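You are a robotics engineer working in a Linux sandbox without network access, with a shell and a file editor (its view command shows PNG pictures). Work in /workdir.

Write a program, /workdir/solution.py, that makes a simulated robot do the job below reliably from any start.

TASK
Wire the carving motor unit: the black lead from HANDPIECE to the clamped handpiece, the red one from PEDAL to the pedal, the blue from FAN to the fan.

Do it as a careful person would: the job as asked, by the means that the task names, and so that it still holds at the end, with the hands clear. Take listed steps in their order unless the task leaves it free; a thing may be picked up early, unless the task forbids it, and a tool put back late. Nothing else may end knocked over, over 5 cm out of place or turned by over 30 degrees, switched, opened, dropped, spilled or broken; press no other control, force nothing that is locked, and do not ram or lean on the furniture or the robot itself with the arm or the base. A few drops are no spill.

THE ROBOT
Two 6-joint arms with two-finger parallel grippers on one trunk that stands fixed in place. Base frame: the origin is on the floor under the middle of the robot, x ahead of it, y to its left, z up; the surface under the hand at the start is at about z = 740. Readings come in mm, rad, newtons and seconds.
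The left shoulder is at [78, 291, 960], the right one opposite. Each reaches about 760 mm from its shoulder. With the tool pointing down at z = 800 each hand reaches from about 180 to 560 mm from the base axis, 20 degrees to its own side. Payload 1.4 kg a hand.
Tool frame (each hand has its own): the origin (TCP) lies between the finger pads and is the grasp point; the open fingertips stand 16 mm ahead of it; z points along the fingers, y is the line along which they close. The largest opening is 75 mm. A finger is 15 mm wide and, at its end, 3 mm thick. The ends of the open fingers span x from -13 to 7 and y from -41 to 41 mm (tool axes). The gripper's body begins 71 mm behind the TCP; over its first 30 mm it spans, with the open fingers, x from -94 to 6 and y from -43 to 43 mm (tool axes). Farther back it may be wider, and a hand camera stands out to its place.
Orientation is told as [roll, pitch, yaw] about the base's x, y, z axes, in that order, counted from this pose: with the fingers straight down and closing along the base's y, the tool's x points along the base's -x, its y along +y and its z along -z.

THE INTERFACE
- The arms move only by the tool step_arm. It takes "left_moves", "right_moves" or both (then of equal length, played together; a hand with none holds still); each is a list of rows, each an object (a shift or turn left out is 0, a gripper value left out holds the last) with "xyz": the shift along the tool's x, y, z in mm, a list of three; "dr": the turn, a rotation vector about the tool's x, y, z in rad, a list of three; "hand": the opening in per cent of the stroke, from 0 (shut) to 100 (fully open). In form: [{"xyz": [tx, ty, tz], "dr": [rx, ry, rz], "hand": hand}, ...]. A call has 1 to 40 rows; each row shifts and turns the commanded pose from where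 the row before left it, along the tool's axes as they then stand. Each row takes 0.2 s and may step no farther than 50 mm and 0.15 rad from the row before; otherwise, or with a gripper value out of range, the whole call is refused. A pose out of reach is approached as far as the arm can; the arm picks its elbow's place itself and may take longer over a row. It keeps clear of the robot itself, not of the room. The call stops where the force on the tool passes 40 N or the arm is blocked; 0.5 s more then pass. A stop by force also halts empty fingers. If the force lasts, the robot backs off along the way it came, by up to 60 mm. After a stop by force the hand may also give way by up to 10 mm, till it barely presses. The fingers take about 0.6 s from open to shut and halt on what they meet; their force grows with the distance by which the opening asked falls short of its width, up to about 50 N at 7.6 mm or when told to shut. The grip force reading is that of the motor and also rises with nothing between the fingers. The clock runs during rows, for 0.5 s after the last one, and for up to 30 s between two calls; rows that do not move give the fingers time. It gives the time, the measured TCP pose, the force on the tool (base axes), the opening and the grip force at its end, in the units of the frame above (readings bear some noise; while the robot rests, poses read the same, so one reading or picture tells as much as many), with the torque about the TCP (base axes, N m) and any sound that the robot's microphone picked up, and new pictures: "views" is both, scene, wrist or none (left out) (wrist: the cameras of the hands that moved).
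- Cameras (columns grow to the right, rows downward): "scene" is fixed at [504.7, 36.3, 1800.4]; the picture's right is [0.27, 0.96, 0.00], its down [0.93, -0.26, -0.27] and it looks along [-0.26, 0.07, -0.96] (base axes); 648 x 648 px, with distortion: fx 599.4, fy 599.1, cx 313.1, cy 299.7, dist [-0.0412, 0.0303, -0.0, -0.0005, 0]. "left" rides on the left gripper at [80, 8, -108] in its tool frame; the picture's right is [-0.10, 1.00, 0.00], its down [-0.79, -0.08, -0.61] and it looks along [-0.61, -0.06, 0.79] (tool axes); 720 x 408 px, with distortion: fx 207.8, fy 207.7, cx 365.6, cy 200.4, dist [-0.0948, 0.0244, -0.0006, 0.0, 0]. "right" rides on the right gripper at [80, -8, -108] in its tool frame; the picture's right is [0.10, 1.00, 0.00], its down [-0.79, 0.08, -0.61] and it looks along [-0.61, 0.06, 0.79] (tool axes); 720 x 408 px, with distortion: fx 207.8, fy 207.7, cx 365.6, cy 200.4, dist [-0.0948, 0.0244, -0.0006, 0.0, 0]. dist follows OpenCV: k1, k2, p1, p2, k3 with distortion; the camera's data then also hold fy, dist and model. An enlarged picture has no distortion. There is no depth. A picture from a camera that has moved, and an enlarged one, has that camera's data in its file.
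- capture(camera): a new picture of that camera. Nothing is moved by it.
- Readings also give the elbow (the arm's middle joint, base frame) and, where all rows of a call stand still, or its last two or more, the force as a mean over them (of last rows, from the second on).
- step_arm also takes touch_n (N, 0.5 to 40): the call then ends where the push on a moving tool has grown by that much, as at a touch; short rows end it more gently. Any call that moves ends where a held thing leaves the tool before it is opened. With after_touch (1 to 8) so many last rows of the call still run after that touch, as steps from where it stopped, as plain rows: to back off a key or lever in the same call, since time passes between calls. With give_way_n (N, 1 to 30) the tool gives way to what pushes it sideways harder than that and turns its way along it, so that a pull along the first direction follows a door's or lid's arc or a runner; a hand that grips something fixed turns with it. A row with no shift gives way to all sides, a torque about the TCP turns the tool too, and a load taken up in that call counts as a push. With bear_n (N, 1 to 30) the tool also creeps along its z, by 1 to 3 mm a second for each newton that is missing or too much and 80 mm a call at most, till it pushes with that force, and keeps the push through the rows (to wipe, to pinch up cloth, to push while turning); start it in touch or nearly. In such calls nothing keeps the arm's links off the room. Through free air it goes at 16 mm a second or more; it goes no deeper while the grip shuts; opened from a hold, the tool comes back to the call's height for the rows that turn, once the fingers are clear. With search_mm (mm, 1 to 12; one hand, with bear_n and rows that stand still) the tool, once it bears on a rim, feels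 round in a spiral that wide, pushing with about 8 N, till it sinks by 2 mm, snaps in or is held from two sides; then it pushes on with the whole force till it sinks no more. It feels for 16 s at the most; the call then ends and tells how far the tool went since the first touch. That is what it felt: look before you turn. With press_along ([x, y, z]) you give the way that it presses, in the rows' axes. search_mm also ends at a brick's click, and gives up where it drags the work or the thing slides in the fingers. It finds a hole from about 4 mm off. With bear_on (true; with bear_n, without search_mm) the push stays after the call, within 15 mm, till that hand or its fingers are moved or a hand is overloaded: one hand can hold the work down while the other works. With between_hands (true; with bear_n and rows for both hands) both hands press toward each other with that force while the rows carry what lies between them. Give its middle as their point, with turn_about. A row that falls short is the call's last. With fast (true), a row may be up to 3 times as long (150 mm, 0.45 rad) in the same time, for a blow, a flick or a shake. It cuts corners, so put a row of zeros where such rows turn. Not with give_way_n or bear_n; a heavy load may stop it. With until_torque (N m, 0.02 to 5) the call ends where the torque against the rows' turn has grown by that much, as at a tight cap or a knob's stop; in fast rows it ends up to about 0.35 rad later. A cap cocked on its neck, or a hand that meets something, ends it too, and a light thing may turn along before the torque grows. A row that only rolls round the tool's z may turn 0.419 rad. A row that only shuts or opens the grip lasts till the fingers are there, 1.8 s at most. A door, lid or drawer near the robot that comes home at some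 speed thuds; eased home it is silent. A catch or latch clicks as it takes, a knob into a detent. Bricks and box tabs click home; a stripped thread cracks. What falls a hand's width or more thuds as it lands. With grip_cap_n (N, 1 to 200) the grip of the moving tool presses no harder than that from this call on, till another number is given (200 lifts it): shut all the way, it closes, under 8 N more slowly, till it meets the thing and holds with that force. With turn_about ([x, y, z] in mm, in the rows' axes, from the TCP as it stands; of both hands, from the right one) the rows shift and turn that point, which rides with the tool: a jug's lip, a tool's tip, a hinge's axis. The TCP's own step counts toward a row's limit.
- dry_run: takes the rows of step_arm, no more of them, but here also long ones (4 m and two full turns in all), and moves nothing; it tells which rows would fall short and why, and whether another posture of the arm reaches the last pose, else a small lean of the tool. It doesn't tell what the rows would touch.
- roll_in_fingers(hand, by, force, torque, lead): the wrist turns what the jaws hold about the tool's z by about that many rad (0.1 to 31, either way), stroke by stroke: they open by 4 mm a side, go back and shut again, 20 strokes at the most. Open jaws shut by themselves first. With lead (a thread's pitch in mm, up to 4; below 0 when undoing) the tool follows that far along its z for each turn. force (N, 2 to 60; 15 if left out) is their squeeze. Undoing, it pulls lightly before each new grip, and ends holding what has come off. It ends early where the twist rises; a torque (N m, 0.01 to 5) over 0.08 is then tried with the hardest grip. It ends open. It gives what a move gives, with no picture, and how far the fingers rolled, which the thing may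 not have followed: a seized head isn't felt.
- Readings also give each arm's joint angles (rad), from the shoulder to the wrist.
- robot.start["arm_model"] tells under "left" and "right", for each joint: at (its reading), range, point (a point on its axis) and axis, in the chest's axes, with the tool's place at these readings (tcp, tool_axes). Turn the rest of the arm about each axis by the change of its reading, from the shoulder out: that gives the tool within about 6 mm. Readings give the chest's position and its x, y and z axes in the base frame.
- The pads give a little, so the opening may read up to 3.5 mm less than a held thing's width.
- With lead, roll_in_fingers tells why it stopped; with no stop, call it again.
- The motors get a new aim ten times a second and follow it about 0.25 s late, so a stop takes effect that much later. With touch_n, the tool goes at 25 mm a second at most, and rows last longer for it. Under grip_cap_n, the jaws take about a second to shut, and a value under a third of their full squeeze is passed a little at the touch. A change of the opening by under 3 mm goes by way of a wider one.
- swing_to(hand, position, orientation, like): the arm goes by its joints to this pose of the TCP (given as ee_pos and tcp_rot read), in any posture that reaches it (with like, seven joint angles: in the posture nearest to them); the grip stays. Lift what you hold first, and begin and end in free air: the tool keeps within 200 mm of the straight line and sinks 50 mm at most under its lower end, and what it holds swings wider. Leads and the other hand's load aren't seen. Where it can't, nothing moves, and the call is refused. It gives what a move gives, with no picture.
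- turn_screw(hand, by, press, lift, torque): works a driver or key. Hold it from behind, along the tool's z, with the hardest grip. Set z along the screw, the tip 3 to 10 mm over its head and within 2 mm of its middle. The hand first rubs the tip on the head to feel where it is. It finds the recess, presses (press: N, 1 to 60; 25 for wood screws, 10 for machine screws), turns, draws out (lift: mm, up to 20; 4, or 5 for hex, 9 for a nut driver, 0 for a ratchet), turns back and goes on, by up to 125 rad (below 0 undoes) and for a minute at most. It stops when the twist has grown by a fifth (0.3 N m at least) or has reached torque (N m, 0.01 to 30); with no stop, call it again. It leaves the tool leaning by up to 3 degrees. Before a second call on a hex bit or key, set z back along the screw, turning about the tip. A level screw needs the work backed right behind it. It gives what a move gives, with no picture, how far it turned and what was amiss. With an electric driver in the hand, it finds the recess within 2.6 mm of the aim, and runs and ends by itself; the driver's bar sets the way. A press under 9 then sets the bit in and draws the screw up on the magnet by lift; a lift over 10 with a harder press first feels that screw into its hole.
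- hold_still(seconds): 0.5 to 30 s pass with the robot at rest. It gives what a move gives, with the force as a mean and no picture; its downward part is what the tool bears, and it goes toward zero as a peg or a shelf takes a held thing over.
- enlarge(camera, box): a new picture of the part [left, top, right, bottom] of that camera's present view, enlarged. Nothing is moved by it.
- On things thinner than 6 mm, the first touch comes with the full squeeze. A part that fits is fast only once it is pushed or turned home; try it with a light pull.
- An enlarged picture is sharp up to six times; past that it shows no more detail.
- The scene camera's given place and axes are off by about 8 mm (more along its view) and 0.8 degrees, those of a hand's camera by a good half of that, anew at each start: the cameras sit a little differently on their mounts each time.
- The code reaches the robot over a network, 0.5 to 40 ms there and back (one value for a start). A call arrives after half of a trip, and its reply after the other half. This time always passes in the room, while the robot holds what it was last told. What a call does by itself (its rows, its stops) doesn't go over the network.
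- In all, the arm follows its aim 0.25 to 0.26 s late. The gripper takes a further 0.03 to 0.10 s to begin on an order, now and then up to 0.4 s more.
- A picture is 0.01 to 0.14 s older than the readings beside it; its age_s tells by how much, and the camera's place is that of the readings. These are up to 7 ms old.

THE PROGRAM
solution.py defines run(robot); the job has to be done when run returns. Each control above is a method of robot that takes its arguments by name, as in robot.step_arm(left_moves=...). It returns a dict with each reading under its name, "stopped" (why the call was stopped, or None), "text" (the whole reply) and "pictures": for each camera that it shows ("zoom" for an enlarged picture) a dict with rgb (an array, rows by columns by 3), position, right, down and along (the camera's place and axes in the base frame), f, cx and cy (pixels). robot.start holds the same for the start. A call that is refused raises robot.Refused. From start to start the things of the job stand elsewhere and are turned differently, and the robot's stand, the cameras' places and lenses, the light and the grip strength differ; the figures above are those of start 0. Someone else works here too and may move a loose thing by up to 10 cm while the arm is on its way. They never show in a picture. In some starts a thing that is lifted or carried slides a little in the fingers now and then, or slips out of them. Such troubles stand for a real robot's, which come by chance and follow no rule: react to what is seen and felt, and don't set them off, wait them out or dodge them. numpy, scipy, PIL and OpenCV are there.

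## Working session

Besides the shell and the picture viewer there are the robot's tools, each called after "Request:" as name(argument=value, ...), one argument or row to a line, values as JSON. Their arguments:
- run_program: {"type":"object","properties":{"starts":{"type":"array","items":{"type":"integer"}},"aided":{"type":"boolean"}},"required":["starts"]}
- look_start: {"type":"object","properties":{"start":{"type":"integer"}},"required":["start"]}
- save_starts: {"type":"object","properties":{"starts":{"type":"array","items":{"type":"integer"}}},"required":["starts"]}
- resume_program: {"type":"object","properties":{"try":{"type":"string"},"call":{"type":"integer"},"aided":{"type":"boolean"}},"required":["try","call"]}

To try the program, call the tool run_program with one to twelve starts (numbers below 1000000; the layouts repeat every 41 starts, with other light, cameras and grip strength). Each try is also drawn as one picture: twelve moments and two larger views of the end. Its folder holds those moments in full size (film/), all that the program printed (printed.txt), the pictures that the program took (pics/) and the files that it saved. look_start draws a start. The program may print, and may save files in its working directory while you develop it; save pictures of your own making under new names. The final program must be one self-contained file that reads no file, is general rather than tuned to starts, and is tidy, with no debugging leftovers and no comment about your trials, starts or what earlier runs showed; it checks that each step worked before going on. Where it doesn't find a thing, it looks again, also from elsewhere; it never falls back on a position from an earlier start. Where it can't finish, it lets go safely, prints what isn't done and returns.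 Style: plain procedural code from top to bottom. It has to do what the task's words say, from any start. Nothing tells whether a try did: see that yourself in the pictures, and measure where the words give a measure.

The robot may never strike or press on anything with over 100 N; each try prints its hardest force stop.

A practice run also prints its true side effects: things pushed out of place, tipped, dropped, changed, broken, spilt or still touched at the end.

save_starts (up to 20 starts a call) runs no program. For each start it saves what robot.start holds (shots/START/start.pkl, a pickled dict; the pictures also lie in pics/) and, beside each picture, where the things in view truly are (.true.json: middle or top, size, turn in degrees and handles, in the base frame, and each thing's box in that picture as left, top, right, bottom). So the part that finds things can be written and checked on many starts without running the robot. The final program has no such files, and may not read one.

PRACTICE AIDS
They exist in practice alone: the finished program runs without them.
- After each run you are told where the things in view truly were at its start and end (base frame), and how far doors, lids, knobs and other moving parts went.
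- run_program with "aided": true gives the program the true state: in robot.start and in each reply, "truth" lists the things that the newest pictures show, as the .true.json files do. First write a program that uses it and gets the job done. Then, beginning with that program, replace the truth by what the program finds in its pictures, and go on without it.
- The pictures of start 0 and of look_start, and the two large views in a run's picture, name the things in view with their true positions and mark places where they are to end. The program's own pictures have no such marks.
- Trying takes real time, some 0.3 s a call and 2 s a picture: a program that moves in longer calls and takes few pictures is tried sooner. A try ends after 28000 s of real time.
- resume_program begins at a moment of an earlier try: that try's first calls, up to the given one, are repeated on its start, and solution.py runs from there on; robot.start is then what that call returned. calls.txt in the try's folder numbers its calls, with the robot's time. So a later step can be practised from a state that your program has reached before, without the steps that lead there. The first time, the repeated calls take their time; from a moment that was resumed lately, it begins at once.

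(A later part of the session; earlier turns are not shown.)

Request:
run_program(
  starts=[32,33,34,35,36,37,38,39,40,500,600,700],
)

```text
start 32: the program ran to its end; ended at 979 s after 537 calls; force stops 0; side effects: none; picture: runs/041_start32/film.png
truly, at the start (base frame, mm): red lead middle [304.0, -91.0, 744.0]; red plug middle [349.0, 134.0, 752.0], turned 10.0 degrees; red plug middle [280.0, -319.0, 747.0], turned 145.0 degrees; blue lead middle [358.0, 199.0, 743.0]; blue plug middle [323.0, 427.0, 747.0], turned 97.0 degrees; blue plug middle [393.0, -28.0, 747.0], turned 115.0 degrees; black lead middle [331.0, 61.0, 743.0]; black plug middle [299.0, 284.0, 747.0], turned -173.0 degrees; black plug middle [353.0, -164.0, 747.0], turned -79.0 degrees; carving motor unit middle [521.0, 60.0, 800.0], turned -90.0 degrees; clamped handpiece middle [505.0, -150.0, 772.0], turned -90.0 degrees; dust fan middle [529.0, 320.0, 837.0], turned -90.0 degrees; speed pedal middle [517.0, -290.0, 765.0], turned -90.0 degrees
truly, at the end (base frame, mm): red lead middle [360.0, -180.0, 767.0]; red plug middle [434.0, -290.0, 763.0], turned -91.0 degrees; red plug middle [444.0, -18.0, 781.0], turned -147.0 degrees; blue lead middle [333.0, 219.0, 762.0]; blue plug middle [458.0, 285.0, 771.0], turned -11.0 degrees; blue plug middle [445.0, 139.0, 780.0], turned -10.0 degrees; black lead middle [316.0, -49.0, 760.0]; black plug middle [444.0, 60.0, 780.0], turned -90.0 degrees; black plug middle [410.0, -151.0, 785.0], turned 178.0 degrees; gold ball burr middle [325.0, 545.0, 770.0], turned -90.0 degrees; blue taper burr middle [325.0, 585.0, 771.0], turned -90.0 degrees; ribbed lock ring middle [170.0, 550.0, 755.0], turned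 -90.0 degrees; burr block middle [325.0, 585.0, 750.0], turned -90.0 degrees; collet spindle middle [325.0, 625.0, 789.0], turned -90.0 degrees; dust fan middle [529.0, 320.0, 837.0], turned -90.0 degrees; drive coupling middle [100.0, 630.0, 750.0], turned -90.0 degrees

start 33: the program ran to its end; ended at 591 s after 304 calls; force stops 0; side effects: none; picture: runs/041_start33/film.png
truly, at the start (base frame, mm): red lead middle [455.0, -255.0, 743.0]; red plug middle [432.0, -26.0, 747.0], turned 10.0 degrees; red plug middle [477.0, -483.0, 747.0], turned 27.0 degrees; blue lead middle [489.0, -39.0, 743.0]; blue plug middle [501.0, 191.0, 747.0], turned 100.0 degrees; blue plug middle [477.0, -268.0, 747.0], turned 115.0 degrees; black lead middle [403.0, -47.0, 743.0]; black plug middle [405.0, 182.0, 747.0], turned 92.0 degrees; black plug middle [401.0, -277.0, 747.0], turned 36.0 degrees; clamped handpiece middle [604.0, -250.0, 772.0], turned -90.0 degrees; speed pedal middle [616.0, -390.0, 765.0], turned -90.0 degrees; carving motor unit middle [621.0, -40.0, 800.0], turned -90.0 degrees; dust fan middle [629.0, 220.0, 837.0], turned -90.0 degrees
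truly, at the end (base frame, mm): red lead middle [435.0, -258.0, 758.0]; red plug middle [544.0, -118.0, 780.0], turned -90.0 degrees; red plug middle [534.0, -390.0, 762.0], turned -178.0 degrees; blue lead middle [432.0, 119.0, 763.0]; blue plug middle [559.0, 185.0, 772.0], turned 17.0 degrees; blue plug middle [544.0, 38.0, 780.0], turned 29.0 degrees; black lead middle [415.0, -142.0, 760.0]; black plug middle [543.0, -40.0, 779.0], turned -90.0 degrees; black plug middle [511.0, -250.0, 785.0], turned -178.0 degrees; ribbed lock ring middle [270.0, 450.0, 755.0], turned -90.0 degrees; gold ball burr middle [425.0, 445.0, 770.0], turned -90.0 degrees; nose tip middle [300.0, 525.0, 745.0], turned -90.0 degrees; blue taper burr middle [425.0, 485.0, 771.0], turned -90.0 degrees; collet spindle middle [425.0, 525.0, 789.0], turned -90.0 degrees; burr block middle [425.0, 485.0, 750.0], turned -90.0 degrees; speed pedal middle [617.0, -390.0, 765.0], turned -90.0 degrees

start 34: the program ran to its end; ended at 590 s after 301 calls; force stops 0; side effects: none; picture: runs/041_start34/film.png
truly, at the start (base frame, mm): red lead middle [365.0, -56.0, 743.0]; red plug middle [375.0, 174.0, 747.0], turned -23.0 degrees; red plug middle [358.0, -285.0, 747.0], turned -28.0 degrees; blue lead middle [417.0, 157.0, 743.0]; blue plug middle [386.0, 385.0, 747.0], turned 111.0 degrees; blue plug middle [448.0, -71.0, 747.0], turned 126.0 degrees; black lead middle [351.0, 137.0, 743.0]; black plug middle [347.0, 367.0, 747.0], turned 41.0 degrees; black plug middle [370.0, -92.0, 748.0], turned -86.0 degrees; carving motor unit middle [571.0, 60.0, 800.0], turned -90.0 degrees; dust fan middle [579.0, 320.0, 837.0], turned -90.0 degrees; clamped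 handpiece middle [554.0, -150.0, 772.0], turned -90.0 degrees; speed pedal middle [566.0, -290.0, 765.0], turned -90.0 degrees
truly, at the end (base frame, mm): red lead middle [386.0, -154.0, 759.0]; red plug middle [493.0, -18.0, 781.0], turned -151.0 degrees; red plug middle [485.0, -290.0, 764.0], turned -12.0 degrees; blue lead middle [382.0, 220.0, 762.0]; blue plug middle [508.0, 284.0, 771.0], turned -15.0 degrees; blue plug middle [493.0, 138.0, 780.0], turned 4.0 degrees; black lead middle [367.0, -31.0, 765.0]; black plug middle [494.0, 60.0, 780.0], turned 38.0 degrees; black plug middle [460.0, -151.0, 784.0], turned 3.0 degrees; gold ball burr middle [375.0, 545.0, 770.0], turned -90.0 degrees; blue taper burr middle [375.0, 585.0, 771.0], turned -90.0 degrees; burr block middle [375.0, 585.0, 750.0], turned -90.0 degrees; collet spindle middle [375.0, 625.0, 789.0], turned -90.0 degrees; dust fan middle [579.0, 319.0, 837.0], turned -90.0 degrees; pierced panel middle [410.0, -700.0, 794.0], turned 0.0 degrees; lantern post middle [247.0, -750.0, 810.0], turned 0.0 degrees

start 35: the program ran to its end; ended at 622 s after 323 calls; force stops 0; side effects: none; picture: runs/041_start35/film.png
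truly, at the start (base frame, mm): red lead middle [464.0, -38.0, 743.0]; red plug middle [481.0, 191.0, 747.0], turned 0.0 degrees; red plug middle [448.0, -267.0, 747.0], turned 17.0 degrees; blue lead middle [437.0, 192.0, 743.0]; blue plug middle [452.0, 422.0, 747.0], turned 65.0 degrees; blue plug middle [417.0, -37.0, 747.0], turned 69.0 degrees; black lead middle [394.0, 103.0, 743.0]; black plug middle [457.0, 324.0, 747.0], turned 170.0 degrees; black plug middle [341.0, -121.0, 747.0], turned 55.0 degrees; gold ball burr middle [375.0, 545.0, 770.0], turned -90.0 degrees; ribbed lock ring middle [220.0, 550.0, 755.0], turned -90.0 degrees; blue taper burr middle [375.0, 585.0, 771.0], turned -90.0 degrees; collet spindle middle [375.0, 625.0, 789.0], turned -90.0 degrees; burr block middle [375.0, 585.0, 750.0], turned -90.0 degrees; nose tip middle [250.0, 625.0, 745.0], turned -90.0 degrees; drive coupling middle [150.0, 630.0, 750.0], turned -90.0 degrees
truly, at the end (base frame, mm): red lead middle [386.0, -158.0, 758.0]; red plug middle [494.0, -17.0, 780.0], turned -90.0 degrees; red plug middle [485.0, -290.0, 763.0], turned 176.0 degrees; blue lead middle [383.0, 218.0, 764.0]; blue plug middle [508.0, 285.0, 772.0], turned 46.0 degrees; blue plug middle [494.0, 139.0, 780.0], turned 49.0 degrees; black lead middle [365.0, -44.0, 761.0]; black plug middle [494.0, 61.0, 780.0], turned -90.0 degrees; black plug middle [460.0, -149.0, 784.0], turned -157.0 degrees; gold ball burr middle [375.0, 545.0, 770.0], turned -90.0 degrees; blue taper burr middle [375.0, 585.0, 771.0], turned -90.0 degrees; burr block middle [375.0, 585.0, 750.0], turned -90.0 degrees; collet spindle middle [375.0, 625.0, 789.0], turned -90.0 degrees; dust fan middle [579.0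, 320.0, 837.0], turned -90.0 degrees; pierced panel middle [410.0, -700.0, 794.0], turned 0.0 degrees; lantern post middle [293.0, -750.0, 810.0], turned 0.0 degrees

start 36: the program ran to its end; ended at 102 s after 78 calls; force stops 0; side effects: none; picture: runs/041_start36/film.png
truly, at the start (base frame, mm): red lead middle [302.0, -156.0, 743.0]; red plug middle [284.0, 74.0, 747.0], turned 9.0 degrees; red plug middle [320.0, -385.0, 747.0], turned 26.0 degrees; blue lead middle [328.0, 123.0, 743.0]; blue plug middle [294.0, 350.0, 747.0], turned 111.0 degrees; blue plug middle [362.0, -105.0, 747.0], turned 127.0 degrees; black lead middle [333.0, -82.0, 743.0]; black plug middle [299.0, 146.0, 747.0], turned 101.0 degrees; black plug middle [367.0, -309.0, 747.0], turned 45.0 degrees; gold ball burr middle [275.0, 495.0, 770.0], turned -90.0 degrees; blue taper burr middle [275.0, 535.0, 771.0], turned -90.0 degrees; collet spindle middle [275.0, 575.0, 789.0], turned -90.0 degrees; dust fan middle [479.0, 270.0, 837.0], turned -90.0 degrees; burr block middle [275.0, 535.0, 750.0], turned -90.0 degrees; clamped handpiece middle [454.0, -200.0, 772.0], turned -90.0 degrees; speed pedal middle [466.0, -340.0, 765.0], turned -90.0 degrees
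truly, at the end (base frame, mm): red lead middle [302.0, -156.0, 743.0]; red plug middle [284.0, 74.0, 747.0], turned 9.0 degrees; red plug middle [320.0, -385.0, 747.0], turned 26.0 degrees; blue lead middle [328.0, 123.0, 743.0]; blue plug middle [294.0, 350.0, 747.0], turned 111.0 degrees; blue plug middle [362.0, -105.0, 747.0], turned 127.0 degrees; black lead middle [333.0, -82.0, 743.0]; black plug middle [299.0, 146.0, 747.0], turned 101.0 degrees; black plug middle [367.0, -309.0, 747.0], turned 45.0 degrees; gold ball burr middle [275.0, 495.0, 770.0], turned -90.0 degrees; burr block middle [275.0, 535.0, 750.0], turned -90.0 degrees; dust fan middle [479.0, 270.0, 837.0], turned -90.0 degrees; speed pedal middle [466.0, -340.0, 765.0], turned -90.0 degrees; carving tool leaflet middle [469.0, 680.0, 873.0], turned -90.0 degrees; clamped handpiece middle [454.0, -200.0, 772.0], turned -90.0 degrees; drive coupling middle [50.0, 580.0, 750.0], turned -90.0 degrees
The six sockets were not all found.
Not done: the black lead is not in the socket HANDPIECE.
Not done: the black lead is not in the socket handpiece.
Not done: the red lead is not in the socket PEDAL.
Not done: the red lead is not in the socket pedal.
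Not done: the blue lead is not in the socket FAN.
Not done: the blue lead is not in the socket fan.

start 37: the program ran to its end; ended at 774 s after 427 calls; force stops 0; side effects: none; picture: runs/041_start37/film.png
truly, at the start (base frame, mm): red lead middle [352.0, -18.0, 743.0]; red plug middle [358.0, 211.0, 747.0], turned 3.0 degrees; red plug middle [346.0, -248.0, 747.0], turned 20.0 degrees; blue lead middle [374.0, 185.0, 743.0]; blue plug middle [363.0, 415.0, 747.0], turned 106.0 degrees; blue plug middle [385.0, -44.0, 747.0], turned 121.0 degrees; black lead middle [321.0, 50.0, 743.0]; black plug middle [355.0, 277.0, 747.0], turned 84.0 degrees; black plug middle [288.0, -177.0, 747.0], turned 28.0 degrees; clamped handpiece middle [505.0, -150.0, 772.0], turned -90.0 degrees; carving motor unit middle [521.0, 60.0, 800.0], turned -90.0 degrees; dust fan middle [529.0, 320.0, 837.0], turned -90.0 degrees; speed pedal middle [517.0, -290.0, 765.0], turned -90.0 degrees
truly, at the end (base frame, mm): red lead middle [335.0, -157.0, 756.0]; red plug middle [444.0, -18.0, 779.0], turned -89.0 degrees; red plug middle [434.0, -290.0, 763.0], turned -174.0 degrees; blue lead middle [333.0, 219.0, 762.0]; blue plug middle [459.0, 285.0, 771.0], turned -10.0 degrees; blue plug middle [444.0, 138.0, 779.0], turned -1.0 degrees; black lead middle [315.0, -45.0, 761.0]; black plug middle [444.0, 60.0, 780.0], turned -90.0 degrees; black plug middle [410.0, -150.0, 785.0], turned -136.0 degrees; gold ball burr middle [325.0, 545.0, 770.0], turned -90.0 degrees; blue taper burr middle [325.0, 585.0, 771.0], turned -90.0 degrees; burr block middle [325.0, 585.0, 750.0], turned -90.0 degrees; collet spindle middle [325.0, 625.0, 789.0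], turned -90.0 degrees; dust fan middle [529.0, 320.0, 837.0], turned -90.0 degrees; nose tip middle [200.0, 625.0, 745.0], turned -90.0 degrees; speed pedal middle [518.0, -290.0, 765.0], turned -90.0 degrees

start 38: the program ran to its end; ended at 648 s after 338 calls; force stops 0; side effects: none; picture: runs/041_start38/film.png
truly, at the start (base frame, mm): red lead middle [468.0, -200.0, 743.0]; red plug middle [514.0, 25.0, 747.0], turned -58.0 degrees; red plug middle [423.0, -425.0, 747.0], turned 48.0 degrees; blue lead middle [460.0, -14.0, 743.0]; blue plug middle [444.0, 215.0, 747.0], turned 37.0 degrees; blue plug middle [476.0, -243.0, 748.0], turned -87.0 degrees; black lead middle [517.0, -59.0, 743.0]; black plug middle [519.0, 171.0, 747.0], turned 139.0 degrees; black plug middle [514.0, -289.0, 747.0], turned 74.0 degrees; ribbed lock ring middle [270.0, 500.0, 755.0], turned -90.0 degrees; gold ball burr middle [425.0, 495.0, 770.0], turned -90.0 degrees; blue taper burr middle [425.0, 535.0, 771.0], turned -90.0 degrees; nose tip middle [300.0, 575.0, 745.0], turned -90.0 degrees; collet spindle middle [425.0, 575.0, 789.0], turned -90.0 degrees; burr block middle [425.0, 535.0, 750.0], turned -90.0 degrees; drive coupling middle [200.0, 580.0, 750.0], turned -90.0 degrees
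truly, at the end (base frame, mm): red lead middle [435.0, -207.0, 759.0]; red plug middle [544.0, -68.0, 779.0], turned -90.0 degrees; red plug middle [534.0, -340.0, 764.0], turned -25.0 degrees; blue lead middle [432.0, 170.0, 763.0]; blue plug middle [559.0, 235.0, 772.0], turned -17.0 degrees; blue plug middle [544.0, 88.0, 779.0], turned 8.0 degrees; black lead middle [415.0, -92.0, 761.0]; black plug middle [544.0, 10.0, 779.0], turned -90.0 degrees; black plug middle [510.0, -201.0, 785.0], turned -15.0 degrees; ribbed lock ring middle [270.0, 500.0, 755.0], turned -90.0 degrees; gold ball burr middle [425.0, 495.0, 770.0], turned -90.0 degrees; blue taper burr middle [425.0, 535.0, 771.0], turned -90.0 degrees; nose tip middle [300.0, 575.0, 745.0], turned -90.0 degrees; collet spindle middle [425.0, 575.0, 789.0], turned -90.0 degrees; burr block middle [425.0, 535.0, 750.0], turned -90.0 degrees; speed pedal middle [617.0, -340.0, 765.0], turned -90.0 degrees

start 39: the program ran to its end; ended at 657 s after 349 calls; force stops 0; side effects: none; picture: runs/041_start39/film.png
truly, at the start (base frame, mm): red lead middle [310.0, -99.0, 743.0]; red plug middle [313.0, 131.0, 747.0], turned 45.0 degrees; red plug middle [304.0, -328.0, 747.0], turned 62.0 degrees; blue lead middle [374.0, 145.0, 743.0]; blue plug middle [353.0, 372.0, 747.0], turned -83.0 degrees; blue plug middle [388.0, -82.0, 747.0], turned -85.0 degrees; black lead middle [358.0, -92.0, 743.0]; black plug middle [330.0, 136.0, 747.0], turned 101.0 degrees; black plug middle [376.0, -322.0, 747.0], turned 86.0 degrees; gold ball burr middle [325.0, 495.0, 770.0], turned -90.0 degrees; blue taper burr middle [325.0, 535.0, 771.0], turned -90.0 degrees; collet spindle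 middle [325.0, 575.0, 789.0], turned -90.0 degrees; burr block middle [325.0, 535.0, 750.0], turned -90.0 degrees; ribbed lock ring middle [170.0, 500.0, 755.0], turned -90.0 degrees; nose tip middle [200.0, 575.0, 745.0], turned -90.0 degrees; dust fan middle [529.0, 270.0, 837.0], turned -90.0 degrees
truly, at the end (base frame, mm): red lead middle [335.0, -208.0, 757.0]; red plug middle [444.0, -68.0, 779.0], turned -89.0 degrees; red plug middle [435.0, -340.0, 763.0], turned -171.0 degrees; blue lead middle [333.0, 169.0, 763.0]; blue plug middle [459.0, 235.0, 772.0], turned 0.0 degrees; blue plug middle [444.0, 88.0, 780.0], turned -26.0 degrees; black lead middle [315.0, -96.0, 761.0]; black plug middle [444.0, 10.0, 779.0], turned -90.0 degrees; black plug middle [411.0, -200.0, 785.0], turned 163.0 degrees; gold ball burr middle [325.0, 495.0, 770.0], turned -90.0 degrees; blue taper burr middle [325.0, 535.0, 771.0], turned -90.0 degrees; collet spindle middle [325.0, 575.0, 789.0], turned -90.0 degrees; burr block middle [325.0, 535.0, 750.0], turned -90.0 degrees; ribbed lock ring middle [170.0, 500.0, 755.0], turned -90.0 degrees; speed pedal middle [518.0, -340.0, 765.0], turned -90.0 degrees; dust fan middle [529.0, 270.0, 837.0], turned -90.0 degrees

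start 40: the program ran to its end; ended at 2133 s after 1122 calls; force stops 1, the hardest at 40 N; side effects: none; picture: runs/041_start40/film.png
truly, at the start (base frame, mm): red lead middle [386.0, -175.0, 744.0]; red plug middle [372.0, 53.0, 747.0], turned -103.0 degrees; red plug middle [388.0, -405.0, 747.0], turned 10.0 degrees; blue lead middle [398.0, -59.0, 743.0]; blue plug middle [389.0, 169.0, 747.0], turned -66.0 degrees; blue plug middle [408.0, -286.0, 747.0], turned -72.0 degrees; black lead middle [343.0, -114.0, 743.0]; black plug middle [347.0, 115.0, 747.0], turned 92.0 degrees; black plug middle [339.0, -344.0, 747.0], turned 36.0 degrees; clamped handpiece middle [555.0, -250.0, 772.0], turned -90.0 degrees; speed pedal middle [567.0, -390.0, 765.0], turned -90.0 degrees; carving motor unit middle [572.0, -40.0, 800.0], turned -90.0 degrees; dust fan middle [579.0, 220.0, 837.0], turned -90.0 degrees
truly, at the end (base frame, mm): red lead middle [380.0, -302.0, 765.0]; red plug middle [485.0, -389.0, 763.0], turned 90.0 degrees; red plug middle [487.0, -192.0, 757.0], turned 113.0 degrees; blue lead middle [439.0, -97.0, 765.0]; blue plug middle [439.0, -3.0, 755.0], turned -129.0 degrees; blue plug middle [417.0, 17.0, 748.0], turned -111.0 degrees; black lead middle [367.0, -126.0, 766.0]; black plug middle [494.0, -40.0, 779.0], turned -89.0 degrees; black plug middle [457.0, -249.0, 785.0], turned 104.0 degrees; ribbed lock ring middle [220.0, 450.0, 755.0], turned -90.0 degrees; gold ball burr middle [375.0, 445.0, 770.0], turned -90.0 degrees; blue taper burr middle [375.0, 485.0, 771.0], turned -90.0 degrees; collet spindle middle [375.0, 525.0, 789.0], turned -90.0 degrees; nose tip middle [250.0, 525.0, 745.0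], turned -90.0 degrees; burr block middle [375.0, 485.0, 750.0], turned -90.0 degrees; speed pedal middle [568.0, -389.0, 765.0], turned -90.0 degrees
Not done: the red lead is not in the socket PEDAL.
Not done: the blue lead is not in the socket FAN.
Not done: the blue lead is not in the socket fan.

start 500: the program ran to its end; ended at 634 s after 328 calls; force stops 0; side effects: none; picture: runs/041_start500/film.png
truly, at the start (base frame, mm): red lead middle [387.0, -61.0, 745.0]; red plug middle [411.0, 157.0, 749.0], turned 2.0 degrees; red plug middle [356.0, -282.0, 747.0], turned -168.0 degrees; blue lead middle [393.0, 71.0, 743.0]; blue plug middle [428.0, 294.0, 747.0], turned -102.0 degrees; blue plug middle [384.0, -151.0, 747.0], turned 116.0 degrees; black lead middle [413.0, -44.0, 743.0]; black plug middle [378.0, 181.0, 748.0], turned -77.0 degrees; black plug middle [421.0, -272.0, 747.0], turned 58.0 degrees; gold ball burr middle [325.0, 495.0, 770.0], turned -90.0 degrees; blue taper burr middle [325.0, 535.0, 771.0], turned -90.0 degrees; collet spindle middle [325.0, 575.0, 789.0], turned -90.0 degrees; burr block middle [325.0, 535.0, 750.0], turned -90.0 degrees; ribbed lock ring middle [170.0, 500.0, 755.0], turned -90.0 degrees; nose tip middle [200.0, 575.0, 745.0], turned -90.0 degrees; clamped handpiece middle [504.0, -200.0, 772.0], turned -90.0 degrees
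truly, at the end (base frame, mm): red lead middle [335.0, -205.0, 758.0]; red plug middle [443.0, -68.0, 781.0], turned -161.0 degrees; red plug middle [434.0, -340.0, 762.0], turned 171.0 degrees; blue lead middle [333.0, 170.0, 762.0]; blue plug middle [458.0, 235.0, 771.0], turned -22.0 degrees; blue plug middle [444.0, 88.0, 780.0], turned -2.0 degrees; black lead middle [315.0, -94.0, 760.0]; black plug middle [444.0, 10.0, 780.0], turned -90.0 degrees; black plug middle [410.0, -199.0, 785.0], turned 110.0 degrees; gold ball burr middle [325.0, 495.0, 770.0], turned -90.0 degrees; blue taper burr middle [325.0, 535.0, 771.0], turned -90.0 degrees; collet spindle middle [325.0, 575.0, 789.0], turned -90.0 degrees; burr block middle [325.0, 535.0, 750.0], turned -90.0 degrees; speed pedal middle [517.0, -340.0, 765.0], turned -90.0 degrees; dust fan middle [529.0, 270.0, 837.0], turned -90.0 degrees; clamped handpiece middle [505.0, -200.0, 772.0], turned -90.0 degrees

start 600: the program ran to its end; ended at 626 s after 322 calls; force stops 0; side effects: none; picture: runs/041_start600/film.png
truly, at the start (base frame, mm): red lead middle [417.0, -185.0, 743.0]; red plug middle [448.0, 41.0, 747.0], turned 83.0 degrees; red plug middle [388.0, -412.0, 747.0], turned -80.0 degrees; blue lead middle [392.0, 141.0, 746.0]; blue plug middle [362.0, 365.0, 747.0], turned 67.0 degrees; blue plug middle [478.0, -57.0, 748.0], turned -46.0 degrees; black lead middle [413.0, -16.0, 744.0]; black plug middle [371.0, 207.0, 747.0], turned 101.0 degrees; black plug middle [451.0, -241.0, 748.0], turned -77.0 degrees; clamped handpiece middle [555.0, -200.0, 772.0], turned -90.0 degrees; carving motor unit middle [571.0, 10.0, 800.0], turned -90.0 degrees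; speed pedal middle [567.0, -340.0, 765.0], turned -90.0 degrees; dust fan middle [579.0, 270.0, 837.0], turned -90.0 degrees
truly, at the end (base frame, mm): red lead middle [385.0, -207.0, 758.0]; red plug middle [493.0, -68.0, 780.0], turned -90.0 degrees; red plug middle [485.0, -340.0, 763.0], turned -159.0 degrees; blue lead middle [382.0, 170.0, 763.0]; blue plug middle [508.0, 236.0, 771.0], turned -19.0 degrees; blue plug middle [494.0, 89.0, 779.0], turned 10.0 degrees; black lead middle [365.0, -92.0, 761.0]; black plug middle [494.0, 10.0, 780.0], turned -90.0 degrees; black plug middle [460.0, -200.0, 785.0], turned -74.0 degrees; gold ball burr middle [375.0, 495.0, 770.0], turned -90.0 degrees; ribbed lock ring middle [220.0, 500.0, 755.0], turned -90.0 degrees; blue taper burr middle [375.0, 535.0, 771.0], turned -90.0 degrees; collet spindle middle [375.0, 575.0, 789.0], turned -90.0 degrees; burr block middle [375.0, 535.0, 750.0], turned -90.0 degrees; nose tip middle [250.0, 575.0, 745.0], turned -90.0 degrees; drive coupling middle [150.0, 580.0, 750.0], turned -90.0 degrees

start 700: the program ran to its end; ended at 612 s after 324 calls; force stops 0; side effects: none; picture: runs/041_start700/film.png
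truly, at the start (base frame, mm): red lead middle [411.0, -97.0, 743.0]; red plug middle [394.0, 132.0, 747.0], turned 89.0 degrees; red plug middle [432.0, -326.0, 747.0], turned 76.0 degrees; blue lead middle [363.0, 171.0, 743.0]; blue plug middle [360.0, 401.0, 747.0], turned 104.0 degrees; blue plug middle [367.0, -59.0, 747.0], turned 119.0 degrees; black lead middle [426.0, -20.0, 743.0]; black plug middle [395.0, 208.0, 747.0], turned 91.0 degrees; black plug middle [454.0, -248.0, 747.0], turned 88.0 degrees; gold ball burr middle [375.0, 595.0, 770.0], turned -90.0 degrees; ribbed lock ring middle [220.0, 600.0, 755.0], turned -90.0 degrees; lantern post middle [247.0, -700.0, 810.0], turned 0.0 degrees; lantern post middle [293.0, -700.0, 810.0], turned 0.0 degrees; blue taper burr middle [375.0, 635.0, 771.0], turned -90.0 degrees; pierced panel middle [410.0, -650.0, 794.0], turned 0.0 degrees; burr block middle [375.0, 635.0, 750.0], turned -90.0 degrees
truly, at the end (base frame, mm): red lead middle [386.0, -106.0, 757.0]; red plug middle [493.0, 32.0, 780.0], turned 138.0 degrees; red plug middle [484.0, -240.0, 762.0], turned -173.0 degrees; blue lead middle [383.0, 270.0, 762.0]; blue plug middle [508.0, 334.0, 771.0], turned -30.0 degrees; blue plug middle [494.0, 188.0, 780.0], turned 21.0 degrees; black lead middle [366.0, 9.0, 757.0]; black plug middle [494.0, 110.0, 780.0], turned -28.0 degrees; black plug middle [460.0, -101.0, 785.0], turned 137.0 degrees; gold ball burr middle [375.0, 595.0, 770.0], turned -90.0 degrees; ribbed lock ring middle [220.0, 600.0, 755.0], turned -90.0 degrees; blue taper burr middle [375.0, 635.0, 771.0], turned -90.0 degrees; lantern post middle [247.0, -700.0, 810.0], turned 0.0 degrees; lantern post middle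 [293.0, -700.0, 810.0], turned 0.0 degrees; burr block middle [375.0, 635.0, 750.0], turned -90.0 degrees; pierced panel middle [410.0, -650.0, 794.0], turned 0.0 degrees
```

```bash
cd /workdir && ls && ls runs | tail -20 && wc -l src/*.py solution.py && cat off.py && cat build.sh && cat mz.py
```

```text
aims.py
build.sh
bx.sh
chk.py
e1.py
e2.py
e3.py
ed.py
exp.py
exp_head.py
exp_head2.py
g3.py
g4.py
g5.py
lib.py
maps.py
mkcache.py
mont.py
mz.py
nud.py
off.py
pics
pv.py
pw.py
runs
shots
solution.py
solution_033.py
solution_041.py
src
src_016
src_019
src_030
src_033
src_037
src_041
start0
sv.sh
svc
svtest.py
t1.py
t10.py
t11.py
t12.py
t13.py
t14.py
t15.py
t16.py
t17.py
t18.py
t19.py
t2.py
t20.py
t21.py
t22.py
t23.py
t24.py
t25.py
t26.py
t27.py
t28.py
t29.py
t3.py
t30.py
t31.py
t32.py
t33.py
t34.py
t35.py
t36.py
t37.py
t38.py
t39.py
t4.py
t40.py
t41.py
t42.py
t43.py
t44.py
t45.py
t46.py
t47.py
t48.py
t48.sh
t49.py
t5.py
t50.py
t51.py
t52.py
t53.py
t54.py
t54.sh
t55.py
t56.py
t57.py
t58.py
t59.py
t6.py
t7.py
t8.py
t9.py
tmp
tr.sh
trace.txt
trn.sh
v1.py
v2.py
v3.py
v4.py
040_start220
040_start223
040_start225
040_start227
040_start232
040_start234
040_start248
040_start252
041_start32
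041_start33
041_start34
041_start35
041_start36
041_start37
041_start38
041_start39
041_start40
041_start500
041_start600
041_start700
   432 src/a_base.py
   118 src/b_calib.py
   126 src/c_sockets.py
   172 src/d_plugs.py
    52 src/dev.py
    32 src/devtrace.py
   193 src/e_plan.py
   262 src/f_handle.py
    17 src/inject.py
    20 src/x_collect.py
    10 src/x_exp.py
    36 src/x_resume.py
    26 src/y_setup.py
    73 src/z_main.py
  1402 solution.py
  2971 total
import pickle,types,time,sys,glob,copy
_parts=sorted(glob.glob('/workdir/src/[a-w]_*.py'))+['/workdir/src/y_setup.py']
for _f in _parts: exec(compile(open(_f).read(),_f,'exec'))
np.set_printoptions(precision=1,suppress=True,linewidth=200)
LAY={0:(521,110),1:(521,-40),2:(571,160),3:(571,110),4:(571,-40),5:(521,10),6:(521,-40),7:(521,60),8:(521,10),9:(571,110),10:(621,-40),11:(521,-40),12:(621,160),13:(521,110),14:(621,160),15:(521,110),16:(571,160),17:(471,110),18:(571,110),19:(471,110),20:(521,60),21:(621,10),22:(521,160),23:(571,-40),24:(521,60),25:(521,60),26:(571,10),27:(621,10),28:(521,60),29:(521,60),30:(571,-40),31:(571,10)}
def true_sockets(s):
    x0,y0=LAY[s%41]
    return {k:np.array(v,float) for k,v in dict(HANDPIECE=(x0-62.5,y0,780),PEDAL=(x0-62.5,y0-78,780),FAN=(x0-62.5,y0+78,780),handpiece=(x0-96.5,y0-210,785),pedal=(x0-72.5,y0-350,764),fan=(x0-47.5,y0+225,772)).items()}
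def load(run):
    d=pickle.load(open('/workdir/runs/%s/log.pkl'%run,'rb'))
    prepare(types.SimpleNamespace(start=d['start']))
    state.update(d['state'])
    pics=[e for e in d['log'] if e['kind']=='pic']
    for e in pics: e['pic']['rgb']=cv2.imdecode(e['pic']['rgb'],-1)
    return d,pics
def save(ims,cols=1,name='/workdir/tmp/m.png',scale=1):
    ims=[np.clip(np.dstack([i]*3) if i.ndim==2 else i,0,255).astype(np.uint8) for i in ims]
    h=max(i.shape[0] for i in ims)+2;w=max(i.shape[1] for i in ims)+2
    M=np.zeros((h*((len(ims)+cols-1)//cols),w*cols,3),np.uint8)
    for k,i in enumerate(ims): M[k//cols*h:k//cols*h+i.shape[0],k%cols*w:k%cols*w+i.shape[1]]=i
    if scale!=1: M=cv2.resize(M,None,fx=scale,fy=scale,interpolation=cv2.INTER_AREA if scale<1 else cv2.INTER_NEAREST)
    cv2.imwrite(name,M[...,::-1])
def true_plugs(truth):
    return [(t['name'].split()[0],np.array(t['centre'])) for t in truth if t['name'].endswith('plug')]
def paint(view,pic,plugs=()):
    c=sample(pic,view['points'])[0]*(0.35+0.4*view['wood']+0.25*view['shown'])[...,None]
    c[view['red']]=(255,0,0);c[view['blue']]=(0,80,255);c[view['black']]=(0,160,0)
    c=np.ascontiguousarray(c)
    for p in plugs:
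        px=lambda q:tuple(((q-view['points'][0,0])[1::-1]/view['cell']).round().astype(int).tolist())
        cv2.line(c,px(p['middle']),px(p['middle']+25*heading(p['yaw'])),(255,255,255),1); cv2.circle(c,px(p['middle']),2,(255,255,255),-1)
    return c[::-1,::-1]
cd /workdir; cat src/[a-w]_*.py src/y_setup.py src/z_main.py > solution.py
if [ "$1" != final ]; then cat src/dev.py >> solution.py; else python - <<'P'
s=open('/workdir/solution.py').read().rstrip()+'\n'; open('/workdir/solution.py','w').write(s)
P
fi
import sys,cv2,numpy as np,glob
run,cols,scale=sys.argv[1],int(sys.argv[2]),float(sys.argv[3]); ims=[]
for n in sys.argv[4:]:
    im=cv2.imread(glob.glob('runs/%s/pics/%03d_*.png'%(run,int(n)))[0]); im=cv2.resize(im,(int(720*scale),int(408*scale)),interpolation=cv2.INTER_AREA)
    im=(255*(im/235.).clip(0,1)**.75).astype(np.uint8); cv2.putText(im,n,(3,14),0,.5,(0,255,255),1); ims.append(im)
ims+=[ims[0]*0]*(-len(ims)%cols)
cv2.imwrite('tmp/m.png',np.vstack([np.hstack(ims[k:k+cols]) for k in range(0,len(ims),cols)]))
```

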